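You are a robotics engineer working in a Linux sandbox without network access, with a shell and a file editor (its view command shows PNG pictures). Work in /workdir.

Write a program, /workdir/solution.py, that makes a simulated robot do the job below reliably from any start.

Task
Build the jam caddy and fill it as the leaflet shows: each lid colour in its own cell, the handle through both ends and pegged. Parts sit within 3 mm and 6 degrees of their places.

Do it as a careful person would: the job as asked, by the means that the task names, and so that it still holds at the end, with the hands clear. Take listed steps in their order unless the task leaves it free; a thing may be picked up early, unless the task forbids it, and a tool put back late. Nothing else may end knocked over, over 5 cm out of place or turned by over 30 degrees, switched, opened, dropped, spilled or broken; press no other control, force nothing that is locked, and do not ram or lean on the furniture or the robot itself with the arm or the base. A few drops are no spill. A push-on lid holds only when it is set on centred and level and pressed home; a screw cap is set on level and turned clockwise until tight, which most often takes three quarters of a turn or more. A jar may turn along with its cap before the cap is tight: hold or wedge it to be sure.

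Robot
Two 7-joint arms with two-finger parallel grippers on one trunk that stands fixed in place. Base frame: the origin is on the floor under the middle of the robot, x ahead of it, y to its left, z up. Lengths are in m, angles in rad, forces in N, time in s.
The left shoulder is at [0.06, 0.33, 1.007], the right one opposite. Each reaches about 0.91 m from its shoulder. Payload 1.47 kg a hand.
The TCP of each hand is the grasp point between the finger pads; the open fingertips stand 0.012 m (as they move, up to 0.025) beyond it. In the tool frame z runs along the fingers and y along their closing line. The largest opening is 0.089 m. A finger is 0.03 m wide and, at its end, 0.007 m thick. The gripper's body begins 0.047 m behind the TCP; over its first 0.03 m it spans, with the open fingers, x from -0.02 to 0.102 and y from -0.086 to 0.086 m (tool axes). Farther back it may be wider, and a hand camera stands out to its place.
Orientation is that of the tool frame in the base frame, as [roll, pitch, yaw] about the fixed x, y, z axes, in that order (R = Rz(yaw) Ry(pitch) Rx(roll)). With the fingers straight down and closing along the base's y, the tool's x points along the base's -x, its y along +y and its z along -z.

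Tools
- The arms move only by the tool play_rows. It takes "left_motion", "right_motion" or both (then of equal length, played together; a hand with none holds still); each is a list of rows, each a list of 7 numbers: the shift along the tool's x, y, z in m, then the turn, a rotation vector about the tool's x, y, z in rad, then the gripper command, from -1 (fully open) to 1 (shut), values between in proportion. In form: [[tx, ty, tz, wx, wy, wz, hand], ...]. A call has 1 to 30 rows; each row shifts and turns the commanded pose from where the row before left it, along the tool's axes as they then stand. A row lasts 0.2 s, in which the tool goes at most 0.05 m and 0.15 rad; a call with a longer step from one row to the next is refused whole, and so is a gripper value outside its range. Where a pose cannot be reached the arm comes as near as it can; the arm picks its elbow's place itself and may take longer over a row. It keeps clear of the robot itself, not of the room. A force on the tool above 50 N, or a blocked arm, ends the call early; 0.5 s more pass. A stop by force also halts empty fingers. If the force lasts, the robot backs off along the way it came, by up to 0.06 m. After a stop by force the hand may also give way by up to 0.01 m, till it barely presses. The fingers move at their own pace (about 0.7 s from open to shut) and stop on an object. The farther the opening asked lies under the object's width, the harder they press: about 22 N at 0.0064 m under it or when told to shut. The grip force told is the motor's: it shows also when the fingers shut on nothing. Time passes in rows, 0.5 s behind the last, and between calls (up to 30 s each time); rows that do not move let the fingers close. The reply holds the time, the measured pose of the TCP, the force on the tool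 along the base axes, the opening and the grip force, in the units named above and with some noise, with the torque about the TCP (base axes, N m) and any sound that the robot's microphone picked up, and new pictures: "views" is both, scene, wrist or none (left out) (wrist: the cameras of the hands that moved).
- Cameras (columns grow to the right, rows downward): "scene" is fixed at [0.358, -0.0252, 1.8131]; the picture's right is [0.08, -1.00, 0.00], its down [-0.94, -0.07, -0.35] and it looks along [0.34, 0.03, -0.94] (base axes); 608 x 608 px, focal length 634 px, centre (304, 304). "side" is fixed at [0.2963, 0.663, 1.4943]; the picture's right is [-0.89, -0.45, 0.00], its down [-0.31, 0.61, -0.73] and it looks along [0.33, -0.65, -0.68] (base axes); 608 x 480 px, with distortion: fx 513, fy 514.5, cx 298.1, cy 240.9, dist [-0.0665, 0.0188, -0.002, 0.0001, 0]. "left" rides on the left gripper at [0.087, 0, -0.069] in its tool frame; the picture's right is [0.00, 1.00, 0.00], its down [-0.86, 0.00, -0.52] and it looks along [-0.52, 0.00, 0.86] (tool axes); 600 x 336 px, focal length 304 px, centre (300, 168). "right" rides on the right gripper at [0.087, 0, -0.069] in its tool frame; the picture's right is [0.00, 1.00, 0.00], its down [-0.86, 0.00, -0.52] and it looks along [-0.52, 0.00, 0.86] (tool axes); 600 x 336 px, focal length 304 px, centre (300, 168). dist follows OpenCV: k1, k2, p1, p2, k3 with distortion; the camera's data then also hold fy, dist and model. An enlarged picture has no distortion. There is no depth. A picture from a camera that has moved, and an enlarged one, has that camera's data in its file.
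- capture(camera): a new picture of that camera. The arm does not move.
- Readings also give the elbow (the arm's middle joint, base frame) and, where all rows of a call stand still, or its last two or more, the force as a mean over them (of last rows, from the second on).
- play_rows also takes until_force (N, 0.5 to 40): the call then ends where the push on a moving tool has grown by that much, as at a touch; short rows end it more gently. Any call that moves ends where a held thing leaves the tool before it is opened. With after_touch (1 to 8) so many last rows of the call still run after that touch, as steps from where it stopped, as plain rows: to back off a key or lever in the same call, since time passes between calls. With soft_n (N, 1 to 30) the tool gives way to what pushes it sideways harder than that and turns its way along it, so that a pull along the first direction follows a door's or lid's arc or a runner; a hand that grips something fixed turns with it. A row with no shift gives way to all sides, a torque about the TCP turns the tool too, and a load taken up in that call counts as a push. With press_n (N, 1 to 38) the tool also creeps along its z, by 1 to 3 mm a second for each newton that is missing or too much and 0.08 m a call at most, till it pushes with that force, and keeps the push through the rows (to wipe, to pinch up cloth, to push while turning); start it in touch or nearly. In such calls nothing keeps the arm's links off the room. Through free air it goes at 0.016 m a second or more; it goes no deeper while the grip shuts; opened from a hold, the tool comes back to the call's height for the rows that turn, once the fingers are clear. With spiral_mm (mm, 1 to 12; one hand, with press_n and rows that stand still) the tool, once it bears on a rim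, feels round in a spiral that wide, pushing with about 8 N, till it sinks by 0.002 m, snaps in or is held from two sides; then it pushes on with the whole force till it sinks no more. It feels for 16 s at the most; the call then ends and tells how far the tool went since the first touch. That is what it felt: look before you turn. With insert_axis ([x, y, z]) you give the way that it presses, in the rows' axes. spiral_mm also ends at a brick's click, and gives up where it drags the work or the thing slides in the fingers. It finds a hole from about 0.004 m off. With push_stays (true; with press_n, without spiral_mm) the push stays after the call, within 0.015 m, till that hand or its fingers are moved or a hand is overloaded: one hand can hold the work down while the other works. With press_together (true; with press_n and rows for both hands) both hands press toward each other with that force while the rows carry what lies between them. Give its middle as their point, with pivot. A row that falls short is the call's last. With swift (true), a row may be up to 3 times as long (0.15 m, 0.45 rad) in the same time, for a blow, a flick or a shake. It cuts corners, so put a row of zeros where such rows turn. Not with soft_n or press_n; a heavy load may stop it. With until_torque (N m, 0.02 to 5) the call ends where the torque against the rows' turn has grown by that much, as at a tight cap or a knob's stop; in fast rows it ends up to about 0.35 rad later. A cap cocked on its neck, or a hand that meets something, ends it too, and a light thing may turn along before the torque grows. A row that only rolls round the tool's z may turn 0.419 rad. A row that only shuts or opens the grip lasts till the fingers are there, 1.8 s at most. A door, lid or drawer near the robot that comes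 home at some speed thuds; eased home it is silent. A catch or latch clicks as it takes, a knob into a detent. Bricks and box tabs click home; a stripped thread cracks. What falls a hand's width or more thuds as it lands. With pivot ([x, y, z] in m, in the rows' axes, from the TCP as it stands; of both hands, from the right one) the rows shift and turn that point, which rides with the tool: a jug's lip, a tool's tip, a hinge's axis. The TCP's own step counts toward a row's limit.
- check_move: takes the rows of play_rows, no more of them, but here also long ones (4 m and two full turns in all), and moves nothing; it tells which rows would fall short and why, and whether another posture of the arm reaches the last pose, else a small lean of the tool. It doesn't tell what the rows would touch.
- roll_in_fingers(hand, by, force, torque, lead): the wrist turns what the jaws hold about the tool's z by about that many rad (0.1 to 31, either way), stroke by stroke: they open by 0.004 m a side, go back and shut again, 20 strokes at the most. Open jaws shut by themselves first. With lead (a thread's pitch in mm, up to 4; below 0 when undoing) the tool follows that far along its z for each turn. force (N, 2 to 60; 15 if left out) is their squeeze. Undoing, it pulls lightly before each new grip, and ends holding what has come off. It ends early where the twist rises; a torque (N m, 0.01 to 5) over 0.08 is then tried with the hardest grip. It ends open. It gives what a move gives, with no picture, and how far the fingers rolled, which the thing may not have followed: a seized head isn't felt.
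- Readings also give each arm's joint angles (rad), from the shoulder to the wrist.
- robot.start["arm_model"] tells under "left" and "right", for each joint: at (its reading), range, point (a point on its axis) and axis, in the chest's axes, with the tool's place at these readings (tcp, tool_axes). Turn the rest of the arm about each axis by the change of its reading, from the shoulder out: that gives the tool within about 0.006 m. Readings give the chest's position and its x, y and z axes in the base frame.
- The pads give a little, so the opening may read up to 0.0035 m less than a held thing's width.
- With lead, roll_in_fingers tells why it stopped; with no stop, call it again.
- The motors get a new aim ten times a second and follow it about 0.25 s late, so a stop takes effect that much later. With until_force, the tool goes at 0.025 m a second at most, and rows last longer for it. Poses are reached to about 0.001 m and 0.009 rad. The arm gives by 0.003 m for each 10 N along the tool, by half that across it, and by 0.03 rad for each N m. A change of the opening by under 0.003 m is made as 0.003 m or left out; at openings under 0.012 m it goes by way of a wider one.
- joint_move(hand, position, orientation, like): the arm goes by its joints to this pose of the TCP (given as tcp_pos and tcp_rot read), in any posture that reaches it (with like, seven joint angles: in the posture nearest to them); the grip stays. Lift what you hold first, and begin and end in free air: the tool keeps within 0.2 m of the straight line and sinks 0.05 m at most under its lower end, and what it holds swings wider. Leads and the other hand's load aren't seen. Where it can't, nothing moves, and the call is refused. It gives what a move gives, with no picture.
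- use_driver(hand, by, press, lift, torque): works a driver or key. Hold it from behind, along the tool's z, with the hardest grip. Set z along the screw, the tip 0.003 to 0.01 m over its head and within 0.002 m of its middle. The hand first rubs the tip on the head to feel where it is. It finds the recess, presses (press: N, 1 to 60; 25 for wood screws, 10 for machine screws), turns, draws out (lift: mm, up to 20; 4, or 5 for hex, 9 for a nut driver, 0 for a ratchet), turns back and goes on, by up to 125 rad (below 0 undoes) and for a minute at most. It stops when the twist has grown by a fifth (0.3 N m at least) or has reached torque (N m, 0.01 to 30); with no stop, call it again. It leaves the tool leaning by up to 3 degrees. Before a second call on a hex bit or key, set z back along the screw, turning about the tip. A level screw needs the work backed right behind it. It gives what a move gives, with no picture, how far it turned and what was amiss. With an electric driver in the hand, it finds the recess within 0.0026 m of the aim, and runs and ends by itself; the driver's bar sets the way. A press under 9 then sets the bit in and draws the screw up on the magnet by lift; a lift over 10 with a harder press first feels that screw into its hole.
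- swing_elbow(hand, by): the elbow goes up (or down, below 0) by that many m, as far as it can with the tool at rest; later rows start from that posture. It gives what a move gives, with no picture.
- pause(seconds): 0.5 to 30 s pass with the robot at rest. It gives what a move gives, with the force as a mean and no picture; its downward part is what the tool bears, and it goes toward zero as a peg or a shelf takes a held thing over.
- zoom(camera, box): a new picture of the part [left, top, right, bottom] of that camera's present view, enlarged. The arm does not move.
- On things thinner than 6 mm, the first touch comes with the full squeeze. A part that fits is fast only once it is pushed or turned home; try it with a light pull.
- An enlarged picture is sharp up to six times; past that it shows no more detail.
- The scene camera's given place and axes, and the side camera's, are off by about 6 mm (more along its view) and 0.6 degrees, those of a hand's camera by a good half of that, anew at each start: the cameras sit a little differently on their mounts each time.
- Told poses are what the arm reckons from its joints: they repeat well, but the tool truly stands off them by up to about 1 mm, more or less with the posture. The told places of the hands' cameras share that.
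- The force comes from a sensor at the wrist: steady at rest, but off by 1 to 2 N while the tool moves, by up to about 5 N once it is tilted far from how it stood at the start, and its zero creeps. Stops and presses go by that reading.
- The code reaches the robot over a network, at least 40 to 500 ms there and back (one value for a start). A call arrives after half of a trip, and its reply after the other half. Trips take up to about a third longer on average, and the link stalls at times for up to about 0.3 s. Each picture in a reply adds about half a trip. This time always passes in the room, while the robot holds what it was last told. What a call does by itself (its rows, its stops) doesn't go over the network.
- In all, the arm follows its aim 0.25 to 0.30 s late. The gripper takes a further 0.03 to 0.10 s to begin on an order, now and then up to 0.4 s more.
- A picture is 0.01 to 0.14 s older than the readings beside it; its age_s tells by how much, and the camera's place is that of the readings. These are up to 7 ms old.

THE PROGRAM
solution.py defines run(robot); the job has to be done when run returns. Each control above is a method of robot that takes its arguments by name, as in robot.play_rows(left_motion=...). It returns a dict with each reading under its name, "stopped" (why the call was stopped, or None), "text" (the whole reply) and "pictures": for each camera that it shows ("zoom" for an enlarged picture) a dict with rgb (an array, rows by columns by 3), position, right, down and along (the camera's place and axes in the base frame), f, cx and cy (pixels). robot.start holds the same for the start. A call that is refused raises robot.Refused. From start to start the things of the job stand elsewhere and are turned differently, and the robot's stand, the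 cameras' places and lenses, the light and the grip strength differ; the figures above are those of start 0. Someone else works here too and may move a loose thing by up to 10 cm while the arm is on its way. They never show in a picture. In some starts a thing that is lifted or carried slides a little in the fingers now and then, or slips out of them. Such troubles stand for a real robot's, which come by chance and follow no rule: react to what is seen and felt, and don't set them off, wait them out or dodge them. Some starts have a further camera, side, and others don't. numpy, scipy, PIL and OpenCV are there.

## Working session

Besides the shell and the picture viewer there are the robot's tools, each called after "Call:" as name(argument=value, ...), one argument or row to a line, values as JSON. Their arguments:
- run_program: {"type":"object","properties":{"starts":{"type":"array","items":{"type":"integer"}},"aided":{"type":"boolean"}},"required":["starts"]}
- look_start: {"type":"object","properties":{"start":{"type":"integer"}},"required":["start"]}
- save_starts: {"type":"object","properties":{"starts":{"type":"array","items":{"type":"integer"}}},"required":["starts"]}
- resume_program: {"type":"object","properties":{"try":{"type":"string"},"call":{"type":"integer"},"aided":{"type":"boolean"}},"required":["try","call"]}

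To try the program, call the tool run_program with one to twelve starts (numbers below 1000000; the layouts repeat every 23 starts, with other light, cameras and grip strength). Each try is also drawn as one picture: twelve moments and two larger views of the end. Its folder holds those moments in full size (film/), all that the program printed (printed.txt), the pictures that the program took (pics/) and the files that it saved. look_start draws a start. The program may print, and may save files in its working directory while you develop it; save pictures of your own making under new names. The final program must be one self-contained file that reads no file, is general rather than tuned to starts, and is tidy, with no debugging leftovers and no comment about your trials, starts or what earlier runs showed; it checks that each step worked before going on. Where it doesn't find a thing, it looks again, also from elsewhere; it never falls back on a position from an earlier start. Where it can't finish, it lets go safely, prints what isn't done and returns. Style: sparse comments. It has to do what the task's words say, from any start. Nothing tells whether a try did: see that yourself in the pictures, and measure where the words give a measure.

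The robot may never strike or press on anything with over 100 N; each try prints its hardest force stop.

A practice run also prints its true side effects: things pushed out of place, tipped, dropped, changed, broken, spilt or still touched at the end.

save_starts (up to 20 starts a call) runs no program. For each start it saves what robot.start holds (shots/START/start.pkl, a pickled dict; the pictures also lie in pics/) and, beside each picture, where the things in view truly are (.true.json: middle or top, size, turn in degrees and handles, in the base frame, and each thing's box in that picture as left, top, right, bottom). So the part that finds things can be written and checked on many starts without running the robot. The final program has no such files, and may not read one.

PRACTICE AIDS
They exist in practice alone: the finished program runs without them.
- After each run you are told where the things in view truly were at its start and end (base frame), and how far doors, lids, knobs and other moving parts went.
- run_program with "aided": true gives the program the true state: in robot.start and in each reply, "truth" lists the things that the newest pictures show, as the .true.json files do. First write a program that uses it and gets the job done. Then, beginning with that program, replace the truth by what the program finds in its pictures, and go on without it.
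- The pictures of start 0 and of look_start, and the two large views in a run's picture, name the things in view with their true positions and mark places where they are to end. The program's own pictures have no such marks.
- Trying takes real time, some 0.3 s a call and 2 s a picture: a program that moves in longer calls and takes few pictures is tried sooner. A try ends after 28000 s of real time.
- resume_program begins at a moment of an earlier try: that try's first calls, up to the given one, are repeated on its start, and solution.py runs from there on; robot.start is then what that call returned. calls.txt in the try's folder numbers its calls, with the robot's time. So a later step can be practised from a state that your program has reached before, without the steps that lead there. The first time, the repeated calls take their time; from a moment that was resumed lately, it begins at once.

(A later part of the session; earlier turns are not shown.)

```bash
cd /workdir; ls; wc -l src/*
```

```text
build.sh
dev
fit001.pkl
keep
pics
runs
shots
solution.py
src
start0
   267 src/1_geometry.py
   341 src/2_vision.py
   209 src/3_arm.py
   197 src/4_world.py
   855 src/5_job.py
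   178 src/9_dev.py
  2047 total
```

```bash
cd /workdir; cat src/5_job.py | head -520
```

```text
# ---------------------------------------------------------------- grasps

# Width between the pads, then the choices: fingertip height, offset along the thing, lean of the hand.
GRASPS = {
    "slat": (6.8, (15,), (0,), (25, 20, 15, 30)),
    "long divider": (11.8, (15,), (0, -8), (20, 15, 25)),
    "short divider": (5.8, (15,), (31, 27, 35), (20, 15, 25)),
    "jar": (45.0, (43, 46, 48), (0,), (10, 0, 20)),
    "handle": (16.0, (-2, 2), (95,), (10, 0, 20)),
    "peg": (14.0, (24, 26), (0, 6, 11), (20, 10, 15)),
}
TOP, FLANK, BOTTOM = 0, 1, 2


def grasp(width, height, offset, lean):
    """The tool's pose in the axes of a thing that it pinches across x."""
    height += 15.5 * np.sin(np.radians(abs(lean)))
    return shift(0, offset, height) @ tool(90, lean) @ shift(z=-tip_reach(width))


def grasps(kind, side):
    """The width and the tool's pose, in the thing's axes, of each grasp from that side of it."""
    if side == TOP:
        width, *choices = GRASPS[kind]
        return [(width, grasp(width, *choice)) for choice in itertools.product(*choices)]
    if kind in ROUND:
        width, height, depth = (46.0, 19, 10) if kind == "jar" else (6.0, 3, 3)
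        return [(width, shift(z=height) @ tool(90, s * 90 * side + lean) @ shift(z=depth - tip_reach(width)))
                for lean in (0, 12, -12) for s in BOTH]
    thick, length, high = np.ptp(SHAPES[kind].corners, axis=0)
    width, depth = (high, thick) if side == FLANK else (thick, high)
    return [(width, shift(z=high / 2) @ turn(y=s * 90 * side) @ grasp(width, max(1 - depth / 2, -8), offset, lean))
            for offset in (length / 2 - 17, 17 - length / 2, 0) for lean in (0, 10) for s in BOTH]


def spins(kind):
    """The turns that leave a thing looking the same."""
    return [turn(z=a) for a in range(0, 360, 15 if kind in ROUND else 180)]


def cheapest(options):
    return min(options, key=lambda option: option[0], default=(np.inf,))


# ---------------------------------------------------------------- the job

# Heights over its goal: where a thing is aimed from, and where it meets a rim.
RIMS = {"slat": (42, 38), "long divider": (42, 38), "short divider": (38, 34, NOTCH_Z), "jar": (44, 36), "peg": (34, 21)}
# How far short of its goal a thing is first let go.
SHORT = {"handle": (0, -18, 0), "peg": (0, 0, 10)}
NUDGES = ((1, 0), (-1, 0), (0, 1), (0, -1), (1, 1), (-1, -1), (-1, 1), (1, -1), (2, 0), (-2, 0), (0, 2), (0, -2))
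# The six ranges over which a thing may have slid: in the fingers, and in the caddy.
SLIDES = (0, span(21, 1.5), span(14, 2), span(14, 2), 0, 0)
PLAY = {"handle": (0, span(14, 1), 0, 0, 0, 0), "peg": (span(8, 2), span(8, 2), np.arange(0, 15, 1.5), 0, 0, 0)}
# The two directions in which the nudges go.
LEVEL, UPRIGHT, SIDEWAYS = np.array([((1, 0, 0), (0, 1, 0)), ((1, 0, 0), (0, 0, 1)), ((0, 1, 0), (0, 0.5, 0))])
TRAVEL_Z = BOARD_Z + PEAK + 25
WORKPLACE = (-180, 0, 0)
USELESS, IN_PLACE = 9.0, 4.0


class Job:
    def __init__(self, robot):
        self.rig = Rig(robot)
        self.hands = self.left, self.right = tuple(self.rig.hands.values())
        self.world, self.racks, self.parts, self.done = [], {}, [], []
        self.board = self.frame = None
        self.earlier = 3 * [None]

    def other(self, hand):
        return self.right if hand is self.left else self.left

    def nearest_hand(self, point):
        return self.left if point[1] > self.frame.pose[1, 3] else self.right

    def place(self, thing):
        if thing.parent is None:
            return thing.pose
        if isinstance(thing.parent, str):
            return self.rig.hands[thing.parent].pose @ thing.pose
        return self.place(thing.parent) @ thing.pose

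    def attach(self, thing, parent):
        pose = self.place(thing)
        thing.pose, thing.parent = inv(self.place(parent)) @ pose if parent else pose, parent

    def lose(self, thing):
        self.attach(thing, None)
        self.world.remove(thing)

    def misfit(self, thing):
        """How far a thing is from its goal, and the spin that brings its axes round to the goal's."""
        off = inv(self.place(thing.base) @ thing.goal) @ self.place(thing)
        spin = turn(z=-(heading(off) if thing.kind in ROUND else 180 * round(heading(off) / 180)))
        return apart(thing.shape, off @ spin, np.eye(4)), spin

    # ------------------------------------------------------------ planning

    def clearance(self, shape, T, thing=None):
        """The room round a shape at T. The board's height is well known, so it may come closer."""
        return min(gap(shape, T, SURROUNDINGS, self.board.pose),
                   *(gap(shape, T, o.shape, self.place(o)) + 3 * (o is self.board) for o in self.world if o is not thing))

    def strain(self, hand, T, opening, thing=None):
        """How awkward a pose of the hand is, by reach, wrist, slant, nearness to the wall and clearance."""
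        spare, outward = hand.spare_reach(T), -apply(inv(self.board.pose) @ T, (0, 0, -WRIST_BACK))[1]
        cost = sum(max(0, excess) ** 2 for excess in (
            (45 - spare) / 14, (14 - spare) / 2, (abs(hand.wrist_turn(T)) - 95) / 24,
            (abs(heading(T) % 360 - 180) - 140) / 8, (30 - hand.wrist_bend(T)) / 5, (134 - tilt(T)) / 3.5,
            (outward - 400) / 18))
        if cost < USELESS + 6:
            cost += (max(0, 5 - self.clearance(hand_at(opening), T, thing)) / 1.6) ** 2
        return cost

    def post(self, hand, thing):
        """Where the hand's camera sees the other hand set the thing in."""
        if thing.kind == "peg":
            end = apply(self.frame.pose, (0, thing.goal[1, 3], PEAK))
            return camera_at(end + (-30, 240 * hand.sign, 150), end - 20 * UP, -85 * hand.sign)
        aside = hand.sign * (70 if thing.kind == "short divider" else np.clip(1.4 * thing.goal[1, 3] * hand.sign, 0, 140))
        middle = self.frame.pose[:3, 3]
        return camera_at(middle + (-140, 210 * hand.sign + aside, 275), middle + (0, aside / 2, 60), -70 * hand.sign)

    def ending(self, hand, thing, width, H):
        """The strain of setting the thing in with this grasp, its goal spun to suit, and the tool there."""
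        options, post = [], self.post(self.other(hand), thing)
        for goal in (thing.goal @ spin for spin in spins(thing.kind)):
            T = self.place(thing.base) @ shift(*SHORT.get(thing.kind, (0, 0, 0))) @ goal @ H
            cost = self.strain(hand, T, width + 8, thing)
            if thing.kind == "handle" and (hand is self.left or (goal @ H)[1, 3] > -80):
                cost = np.inf
            if thing.kind == "peg":  # It can tip between the pads, so it is best watched along their closing line.
                cost += (3 - 3 * abs(T[1, 1])) ** 2
            if cost < USELESS:
                room = min(gap(hand_at(OPEN), raised(T, z), hand_at(OPEN), post) for z in (50, 110))
                cost += (max(0, 25 - room) / 8) ** 2
            options.append((cost, goal, T))
        return cheapest(options)

    def choose(self, thing):
        """Hand, width, tool and thing in tool for the easiest pick, if possible one that suits the goal too."""
        hands = sorted(self.hands, key=lambda hand: -hand.sign * (thing.pose[1, 3] - self.frame.pose[1, 3]))
        rolls = (0,) if thing.kind in ROUND else (0, 5, -5)
        for (side, direct), hand in itertools.product(((TOP, 1), (TOP, 0), (FLANK, 0), (BOTTOM, 0)), hands):
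            options = []
            for rank, (width, H) in enumerate(grasps(thing.kind, side)):
                end, _, liked = self.ending(hand, thing, width, H) if direct else (0, None, tool(180))
                if end < USELESS:
                    cost, T = cheapest(
                        (self.strain(hand, T, width + 16, thing) + abs(roll) / 4 + 1 - T[:3, 2] @ liked[:3, 2]
                         + abs(heading(T) % 360 - heading(liked) % 360) / 300, T)
                        for spin in spins(thing.kind) for roll in rolls
                        for T in [thing.pose @ spin @ shift(z=6) @ turn(y=roll) @ shift(z=-6) @ H])
                    if cost < USELESS - 1:
                        options.append((max(cost, end) + 0.3 * min(cost, end) + 0.05 * rank, hand, width, T, inv(H)))
                    if cheapest(options)[0] < 0.6:
                        break
            cost, *best = cheapest(options)
            if cost < USELESS + 2:
                return best
        return None

    def choose_anyhow(self, thing):
        """Hand, width, tool and thing in tool for a pinch from above, however askew or far off the thing lies."""
        x, y, _ = thing.pose[:3, 2 if thing.kind in ROUND else 1]
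        axes = shift(*apply(thing.pose, thing.shape.middle)) @ turn(z=np.degrees(np.arctan2(-x, y)))
        options, skin = [], apply(inv(axes) @ thing.pose, thing.shape.skin)
        pitch, angle = (3, 15) if thing.kind == "peg" else (8, 90)
        places = [(spin, offset) for spin in range(0, 360, angle)
                  for offset in span(apply(turn(z=-spin), skin)[:, 1].max() + 4, pitch)]
        for (spin, offset), roll, lean in itertools.product(places, (0, 15, -15), span(40, 20)):
            centre = turn(z=spin) @ shift(y=offset)
            near = apply(inv(centre), skin)
            near = near[np.abs(near[:, 1]) < 15]
            for height in np.arange(near[:, 2].min() + 1, near[:, 2].mean(), 5) if len(near) else ():
                tip = centre @ shift(z=height + 15.5 * np.sin(np.radians(abs(lean))) + abs(roll) / 3)
                tip = tip @ turn(y=roll) @ tool(90, lean)
                P = apply(inv(tip), skin)
                within = P[(np.abs(P[:, 0]) < 13) & (P[:, 2] < -2.5), 1]
                touched = P[(np.abs(P[:, 0]) < 18) & (P[:, 2] < 2), 1]
                if len(within) and np.ptp(touched) - 2 < np.ptp(within) < 65:
                    width, middle = np.ptp(within), (within.min() + within.max()) / 2
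                    cost = (abs(offset) / 30 + (height - near[:, 2].min()) / 5 + (lean / 30) ** 2 + abs(roll) / 8
                            + min(spin % 180, -spin % 180) / 45)
                    options += [(cost + abs(aside) / 8, width, axes @ tip @ shift(0, middle + aside, -tip_reach(width)))
                                for aside in span(4, 4)]
        best = (USELESS + 6,)
        for (cost, width, T), hand in itertools.product(sorted(options, key=lambda option: option[0]), self.hands):
            cost += 3 * (hand is not self.nearest_hand(thing.home))
            if cost < best[0]:
                best = cheapest([best, (cost + self.strain(hand, T, width + 12), hand, width, T, inv(T) @ thing.pose)])
        if len(best) == 1:
            raise Trouble(f"there is no way to take the {thing.name}")
        return best[1:]

    def meeting(self, giver, thing):
        """Where the held thing is to be for the other hand to take it, and that hand's width and grasp."""
        taker, S, options = self.other(giver), inv(thing.pose), []
        middle = shift(self.frame.pose[0, 3], self.frame.pose[1, 3], TRAVEL_Z + 70)
        for side in (TOP, FLANK):
            for width, plain in grasps(thing.kind, side):
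                end = min(self.ending(taker, thing, width, plain)[0], 20) if side == TOP else 40
                for H in (spin @ plain for spin in spins(thing.kind)):
                    up = -S[:3, 2] - H[:3, 2]
                    room = min(gap(hand_at(giver.opening + 12), S @ shift(z=-a), hand_at(width + 16), H @ shift(z=-b))
                               for a, b in ((0, 0), (0, 35), (35, 0))) if norm(up) > 1.1 else 0
                    if room > 3:
                        ahead = unit(np.cross(H[:3, 2] - S[:3, 2] + (S - H)[:3, 3] / 300, up)) * giver.sign
                        axes = np.eye(4)
                        axes[:3, :3] = ahead, np.cross(unit(up), ahead), unit(up)
                        for angle in span(45, 15):
                            M = middle @ turn(z=angle) @ axes @ shift(*-(S + H)[:3, 3] / 2)
                            cost = max(self.strain(h, M @ G, width, thing) for h, G in ((giver, S), (taker, H)))
                            if cost < USELESS:
                                options.append((cost + end + (angle / 25) ** 2 + 20 / room, M, width, H))
        return cheapest(options)[1:]

    # ------------------------------------------------------------ moving

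    def on_own_side(self, hand, T):
        return hand.sign * (T[1, 3] - self.frame.pose[1, 3]) > 100

    def above(self, hand, T):
        body = [hand_at(0).corners, hand_at(OPEN).corners]
        if hand.load:
            body.append(apply(hand.load.pose, hand.load.shape.corners))
        return hand.within_reach(raised(T, max(0.0, TRAVEL_Z - apply(T, np.vstack(body))[:, 2].min())))

    def roomy(self, hand, T):
        """Whether the hand can come down to T without feeling its way."""
        return tilt(T) > 148 and self.clearance(hand_at(hand.opening), T, hand.load) > 10

    def travel(self, hand, T):
        """Go to T over the top of everything."""
        hand.tuck()
        if apart(hand_at(0), hand.pose, T) < 25:
            hand.move(T)
        else:
            start, stride = self.above(hand, hand.aim), 30 if hand.load else 45
            across = [self.above(hand, S) for S in steps_between(start, self.above(hand, T), 0.9 * stride)]
            if self.roomy(hand, T) or across[-1][2, 3] < T[2, 3] + 5:
                hand.move(start, *across, T, stride=stride)
            elif hand.move(start, *across, stride=stride):
                hand.move(T, guard=8)
            hand.tuck()
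        if norm((hand.pose - T)[:3, 3]) > 15:
            raise Trouble(f"the {hand.side} hand does not get where it is sent")
        hand.aim = shift(*(hand.pose - hand.aim)[:3, 3]) @ hand.aim

    def park(self, hand):
        """Take the hand out of the way, and what it holds to a place over the board."""
        T = shift(400, 150 * hand.sign, 850) @ tool(180 - 90 * hand.sign)
        if hand.load:
            place = apply(self.board.pose, (-170, 230 * hand.sign, 0)) - hand.aim[:3, 3]
            self.travel(hand, self.above(hand, shift(*place) @ hand.aim))
        elif apart(hand_at(0), hand.pose, T) > 20:
            if hand.pose[0, 3] > 500 and abs(hand.joints[6]) < 2.3:
                self.travel(hand, self.above(hand, T))
            elif hand.pose[0, 3] > 500:
                hand.move(raised(hand.aim, max(0.0, 980 - hand.aim[2, 3])), guard=10)
                hand.repose(raised(T, 130))
            if not hand.repose(T):
                self.travel(hand, T)

    def watch(self, hand, thing):
        T = self.post(hand, thing)
        if apart(hand_at(0), hand.pose, T) > 20:
            self.travel(hand, T)

    # ------------------------------------------------------------ seeing

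    def thirds(self):
        """Overlapping pictures of the table, with both hands out of them."""
        for hand in self.hands:
            self.park(hand)
        return [self.rig.look("scene", apply(self.board.pose, box(-280, 80, y - 260, y + 260, 0, 40)))
                for y in span(260, 260)]

    def circle(self, hand, point, sides=4):
        """Pictures of a point from several sides."""
        views = []
        for yaw, lean, distance in ((90, 42, 270), (100, 0, 230), (180, 20, 200), (255, 10, 230))[:sides]:
            T = tool(yaw * hand.sign, lean)
            T = shift(*(point - apply(T @ HAND_CAMERA, (0, 0, distance)))) @ T
            T = self.above(hand, T)
            while gap(hand_at(OPEN), T, SURROUNDINGS, self.board.pose) < 25:
                T = shift(*(10 * unit(np.array([550, 0]) - T[:2, 3]))) @ T
            if hand.wrist_bend(T) > 12:
                self.travel(hand, T)
                views.append(self.rig.look(hand.side))
        return views

    def survey(self):
        """Find the board and the frame with the scene camera."""
        for hand in self.hands[::-1]:
            self.park(hand)
        self.rig.mounts["scene"].pose = np.eye(4)
        self.board = Thing("board", shift(790, 0, BOARD_Z), "cream")
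        _, self.board.pose = match(self.rig.look("scene"), self.board, [], [self.board.pose], 150, span(8, 1), 3.0)[0]
        self.frame = Thing("frame", self.board.pose, "wood")
        self.world = [self.board, self.frame]
        search(self.thirds(), self.frame, self.world)

    def find_parts(self):
        things, views = [Thing(kind, self.frame.pose, colour) for kind, colour in PARTS], self.thirds()
        for thing in things:
            if search(views, thing, self.world):
                self.world.append(thing)
        for thing in things:
            if thing not in self.world:
                self.locate(thing)
        self.racks = {t: Thing("holder", t.pose, shape=HOLDERS[t.kind]) for t in things if t.kind in HOLDERS}
        self.world += self.racks.values()
        self.earlier = views
        return sorted(things, key=lambda thing: thing.pose[0, 3])

    def read_leaflet(self):
        leaflet = apply(self.board.pose, box(50, 250, -250, 200, 0, 150))
        plan = read_plan(self.rig.look("scene", leaflet), self.board.pose)
        for y in (-100, 0):
            if not plan:
                eye, target = apply(self.board.pose, [(-110, y, 300), (110, y, 60)])
                self.travel(self.right, self.right.within_reach(camera_at(eye, target, 290)))
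                plan = read_plan(self.rig.look("right"), self.board.pose)
        if not plan:
            raise Trouble("the leaflet cannot be read")
        return plan

    def calibrate(self, hand, sides):
        """Find how the hand's camera sits, from views of the frame."""
        views = self.circle(hand, self.frame.pose[:3, 3] + 60 * UP, sides)
        self.park(hand)
        if not (views and register(views, self.frame, self.world)):
            raise Trouble("the frame does not match its pictures")

    def calibrate_scene(self):
        """Find how the scene camera sits, and correct what it showed of the board."""
        frame, mount = self.frame, self.rig.mounts["scene"]
        view = self.rig.look("scene", apply(frame.pose, 1.3 * frame.shape.corners))
        error = shift(*(frame.pose - scan([view], frame, self.world, span(45, 1.5), span(45, 1.5), 0, 0, 0, 0))[:3, 3])
        mount.pose, self.board.pose = inv(view.told) @ error @ view.pose, error @ self.board.pose
        if fit([view], [frame], self.world, {mount: SCENE_MOUNT}, COARSE)[frame][0] < 0.6:
            raise Trouble("the frame does not match its picture")

    def check_frame(self):
        """Find the frame again, and bring it back if it has been moved and its ends are free."""
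        frame = self.frame
        view = self.rig.look("scene", apply(frame.pose, box(-180, 180, -210, 210, 0, PEAK)))
        for reach, angle in ((12, 4), (110, 30)):
            start = scan([view], frame, self.world, span(reach, 2), span(reach, 2), 0, 0, 0, span(angle, 1.5))
            if settle([view], frame, self.world, [(frame.pose, FINE), (start, COARSE)], ON_BOARD)[0] > 0.55:
                if all(thing.kind != "handle" for thing in self.done):
                    self.draw_frame_near(20)
                return
        raise Trouble("the frame is not to be seen")

    def behold(self, hand, thing):
        """Find a loose thing in the picture of a hand that is over it, also if it has been moved."""
        view = self.rig.look(hand.side)
        if not (sight(view, thing, self.world, 30) or sight(view, thing, self.world, 130)):
            if thing is not self.frame:
                self.lose(thing)
            raise Trouble(f"the {thing.name} is not to be seen")

    def views_round(self, point, sides=4):
        hand = self.nearest_hand(point)
        self.park(self.other(hand))
        views = self.circle(hand, point, sides)
        self.park(hand)
        return views

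    def fell_home(self, thing):
        """Whether a thing that was lost just over its goal has dropped into it."""
        goal = self.place(thing.base) @ thing.goal
        if norm((goal - thing.pose)[:3, 3]) > 60:
            return False
        views = self.views_round(apply(goal, thing.shape.middle))
        share, tint = settle(views, thing, self.world, [(goal, FINE)], IN_CADDY)
        return share > 0.7 and tint > 0.4

    def lookouts(self, last):
        """Pictures to search, each with an earlier one if there is any: the scene camera's, then the hands'."""
        yield zip(self.thirds(), self.earlier)
        points = apply(self.board.pose, [(-110, y, 0) for y in (-330, -140, 140, 330)])
        for point in sorted(points, key=lambda point: norm(point - last)):
            yield [(view, None) for view in self.views_round(point, 2)]

    def locate(self, thing):
        """Search for a thing that has fallen or was not seen, however it lies."""
        last, tried = thing.pose, []
        if thing.base and self.fell_home(thing):
            return self.world.append(thing)
        for pictures in self.lookouts(last[:3, 3]):
            found = [stray for view, before in pictures for stray in strays(view, thing, self.world, before)]
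            for _, point, view, pixels in sorted(found, key=lambda stray: -stray[0])[:4]:
                if all(norm(point - other) > 30 for other in tried):
                    tried.append(point)
                    if recognise(self.views_round(point) + [view], thing, self.world, pixels):
                        return self.world.append(thing)
        thing.pose = last
        raise Trouble(f"the {thing.name} is not to be found")

    def inspect(self, hand, thing):
        """Measure the frame and a thing held over it or set in it, with three cameras."""
        points = np.vstack([apply(self.place(t), t.shape.corners) for t in (thing, self.frame)])
        views = [self.rig.look(hand.side, None if hand.load else points),
                 self.rig.look(self.other(hand).side, points), self.rig.look("scene", points)]
        free = {self.frame: (2, 2, 0.3, 0, 0, 1.5)}
        if thing.base is not self.frame:
            free[thing.base] = (0.5, 1, 0.5, 0.3, 1, 0.3) if thing.kind == "peg" else (0.5, 0.5, 0.1, 0, 0.5, 0.3)
        free[thing] = IN_HAND if thing is hand.load else IN_CADDY
        nudges = dict(zip(views, (OWN_VIEW, FAR_VIEW, FAR_VIEW)))
        for t, spread in free.items():
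            starts = [(scan(views, t, self.world, *PLAY[t.kind]), FINE)] if t.kind in PLAY else [(t.pose, COARSE)]
            if t is hand.load:
                starts = [(t.pose, COARSE), (scan(views, t, self.world, *SLIDES), FINE)]
            settle(views, t, self.world, [(t.pose, FINE), *starts], spread)
            if t is self.frame:
                fit(views, [t], self.world, {t: spread} | nudges)
        tally = fit(views, list(free), self.world, free | nudges)
        if tally[self.frame][0] < 0.5:
            raise Trouble("the frame is not where it was")
        if tally[thing][0] < 0.45:
            raise Trouble(f"the {thing.name} is not where it should be")

    # ------------------------------------------------------------ taking

    def approach(self, hand, thing, width, T, play, loosely=False):
        """Look at a loose thing from above and from near by, and pinch it. T is the tool for where it was last seen."""
        planned = thing.pose
        posts = [hand.within_reach(withdrawn(T, distance)) for distance in range(75, 176, 20)]
        self.travel(hand, next((S for S in posts if self.clearance(hand_at(hand.opening), S) > 10), posts[-1]))
        self.behold(hand, thing)
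        if thing.kind in ROUND:
            thing.pose = shift(*(thing.pose - planned)[:3, 3]) @ planned
        if apart(thing.shape, planned, thing.pose) > 20:
            return False
        rack = self.racks.pop(thing, None)
        if rack and norm((rack.pose - thing.pose)[:3, 3]) < 20:
            rack.pose = thing.pose
        T, seen = thing.pose @ inv(planned) @ T, thing.pose
        hand.grip(width + play)
        hand.move(withdrawn(T, 35), guard=None if self.roomy(hand, withdrawn(T, 35)) else 6)
        if not sight(self.rig.look(hand.side), thing, self.world):
            hand.move(hand.within_reach(withdrawn(T, 75)))
            if not sight(self.rig.look(hand.side), thing, self.world):
                return False
        hand.move(T, guard=6)
        if norm((hand.pose - T)[:3, 3]) < 3.5 and hand.pinch(width, loosely):
            thing.pose = seen
            return True
        hand.move(hand.within_reach(withdrawn(hand.aim, 50)), stride=15)
        return False

    def draw_frame_near(self, tolerance=13):
        """Slide the frame to the near edge of the board, where both hands reach all of it."""
        frame, goal = self.frame, shift(*apply(self.board.pose, WORKPLACE))
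        for _ in range(6):
            frame.pose = frame.pose @ turn(z=180 * round(heading(frame.pose) / 180))
            if apart(frame.shape, frame.pose, goal) < tolerance:
                return
            _, hand, H = cheapest((-min(40, hand.spare_reach(frame.pose @ H)), hand, H)
                                  for lean in (20, 30, 40, 50) for hand in self.hands if not hand.load
                                  for H in [shift(0, 89.3 * hand.sign, PEAK) @ tool(180, lean)])
            self.park(self.other(hand))
            if self.approach(hand, frame, 7.9, frame.pose @ H, play=37):
                end = shift(*goal[:2, 3], frame.pose[2, 3])
                hand.move(*(T @ inv(frame.pose) @ hand.aim for T in (shift(0.7 * (frame.pose - end)[0, 3]) @ end, end)),
                          stride=12)
                frame.pose = end
                hand.grip(30)
                hand.move(raised(hand.aim, 70))
                hand.grip(OPEN)
                self.behold(hand, frame)
        raise Trouble("the frame cannot be brought within reach")

    def take(self, thing):
        """Pick a loose thing up; one that lies awkwardly is first moved to a free spot. Returns the hand."""
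        for _ in range(3):
            choice = self.choose(thing) if thing.misses < 4 else None
            hand, width, T, held = choice or self.choose_anyhow(thing)
            if self.on_own_side(hand, T):
                self.watch(self.other(hand), thing)
            else:
                self.park(self.other(hand))
            if self.approach(hand, thing, width, T, 16 if choice else 12, loosely=not choice):
                hand.hold(thing, held)
                if not hand.move(raised(hand.aim, 25), stride=8, guard=12):
                    self.release(hand, None)
                    break
                hand.move(hand.within_reach(raised(hand.aim, 50)), stride=20)
                thing.misses = 0
                if choice:
                    return hand
                self.set_down(hand)
                self.locate(thing)
            else:
                thing.misses += 1
        self.lose(thing)
        raise Trouble(f"the fingers do not get hold of the {thing.name}")

    def hand_over(self, giver, thing, M, width, H):
        """Pass the held thing to the other hand, which takes it from a better side. Returns that hand."""
        taker = self.other(giver)
        self.park(taker)
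        self.travel(giver, M @ inv(thing.pose))
        taker.grip(width + 16)
        self.travel(taker, M @ H @ shift(z=-90))
        views = [self.rig.look(hand.side) for hand in self.hands]
        views.append(self.rig.look("scene", apply(M, thing.shape.corners)))
        seen = scan(views, thing, self.world, span(6, 1.5), span(12, 1.5), span(6, 1.5), 0, 0, 0)
        settle(views, thing, self.world, [(thing.pose, COARSE), (seen, FINE)], 6 * (2,))
        T = self.place(thing) @ H
        taker.move(T @ shift(z=-45))
        if not (taker.move(T, guard=4) and taker.pinch(width)):
            taker.move(T @ shift(z=-90))
            self.park(taker)
            raise Trouble(f"the {thing.name} does not pass to the other hand")
        giver.load = None
        taker.hold(thing, inv(H))
```

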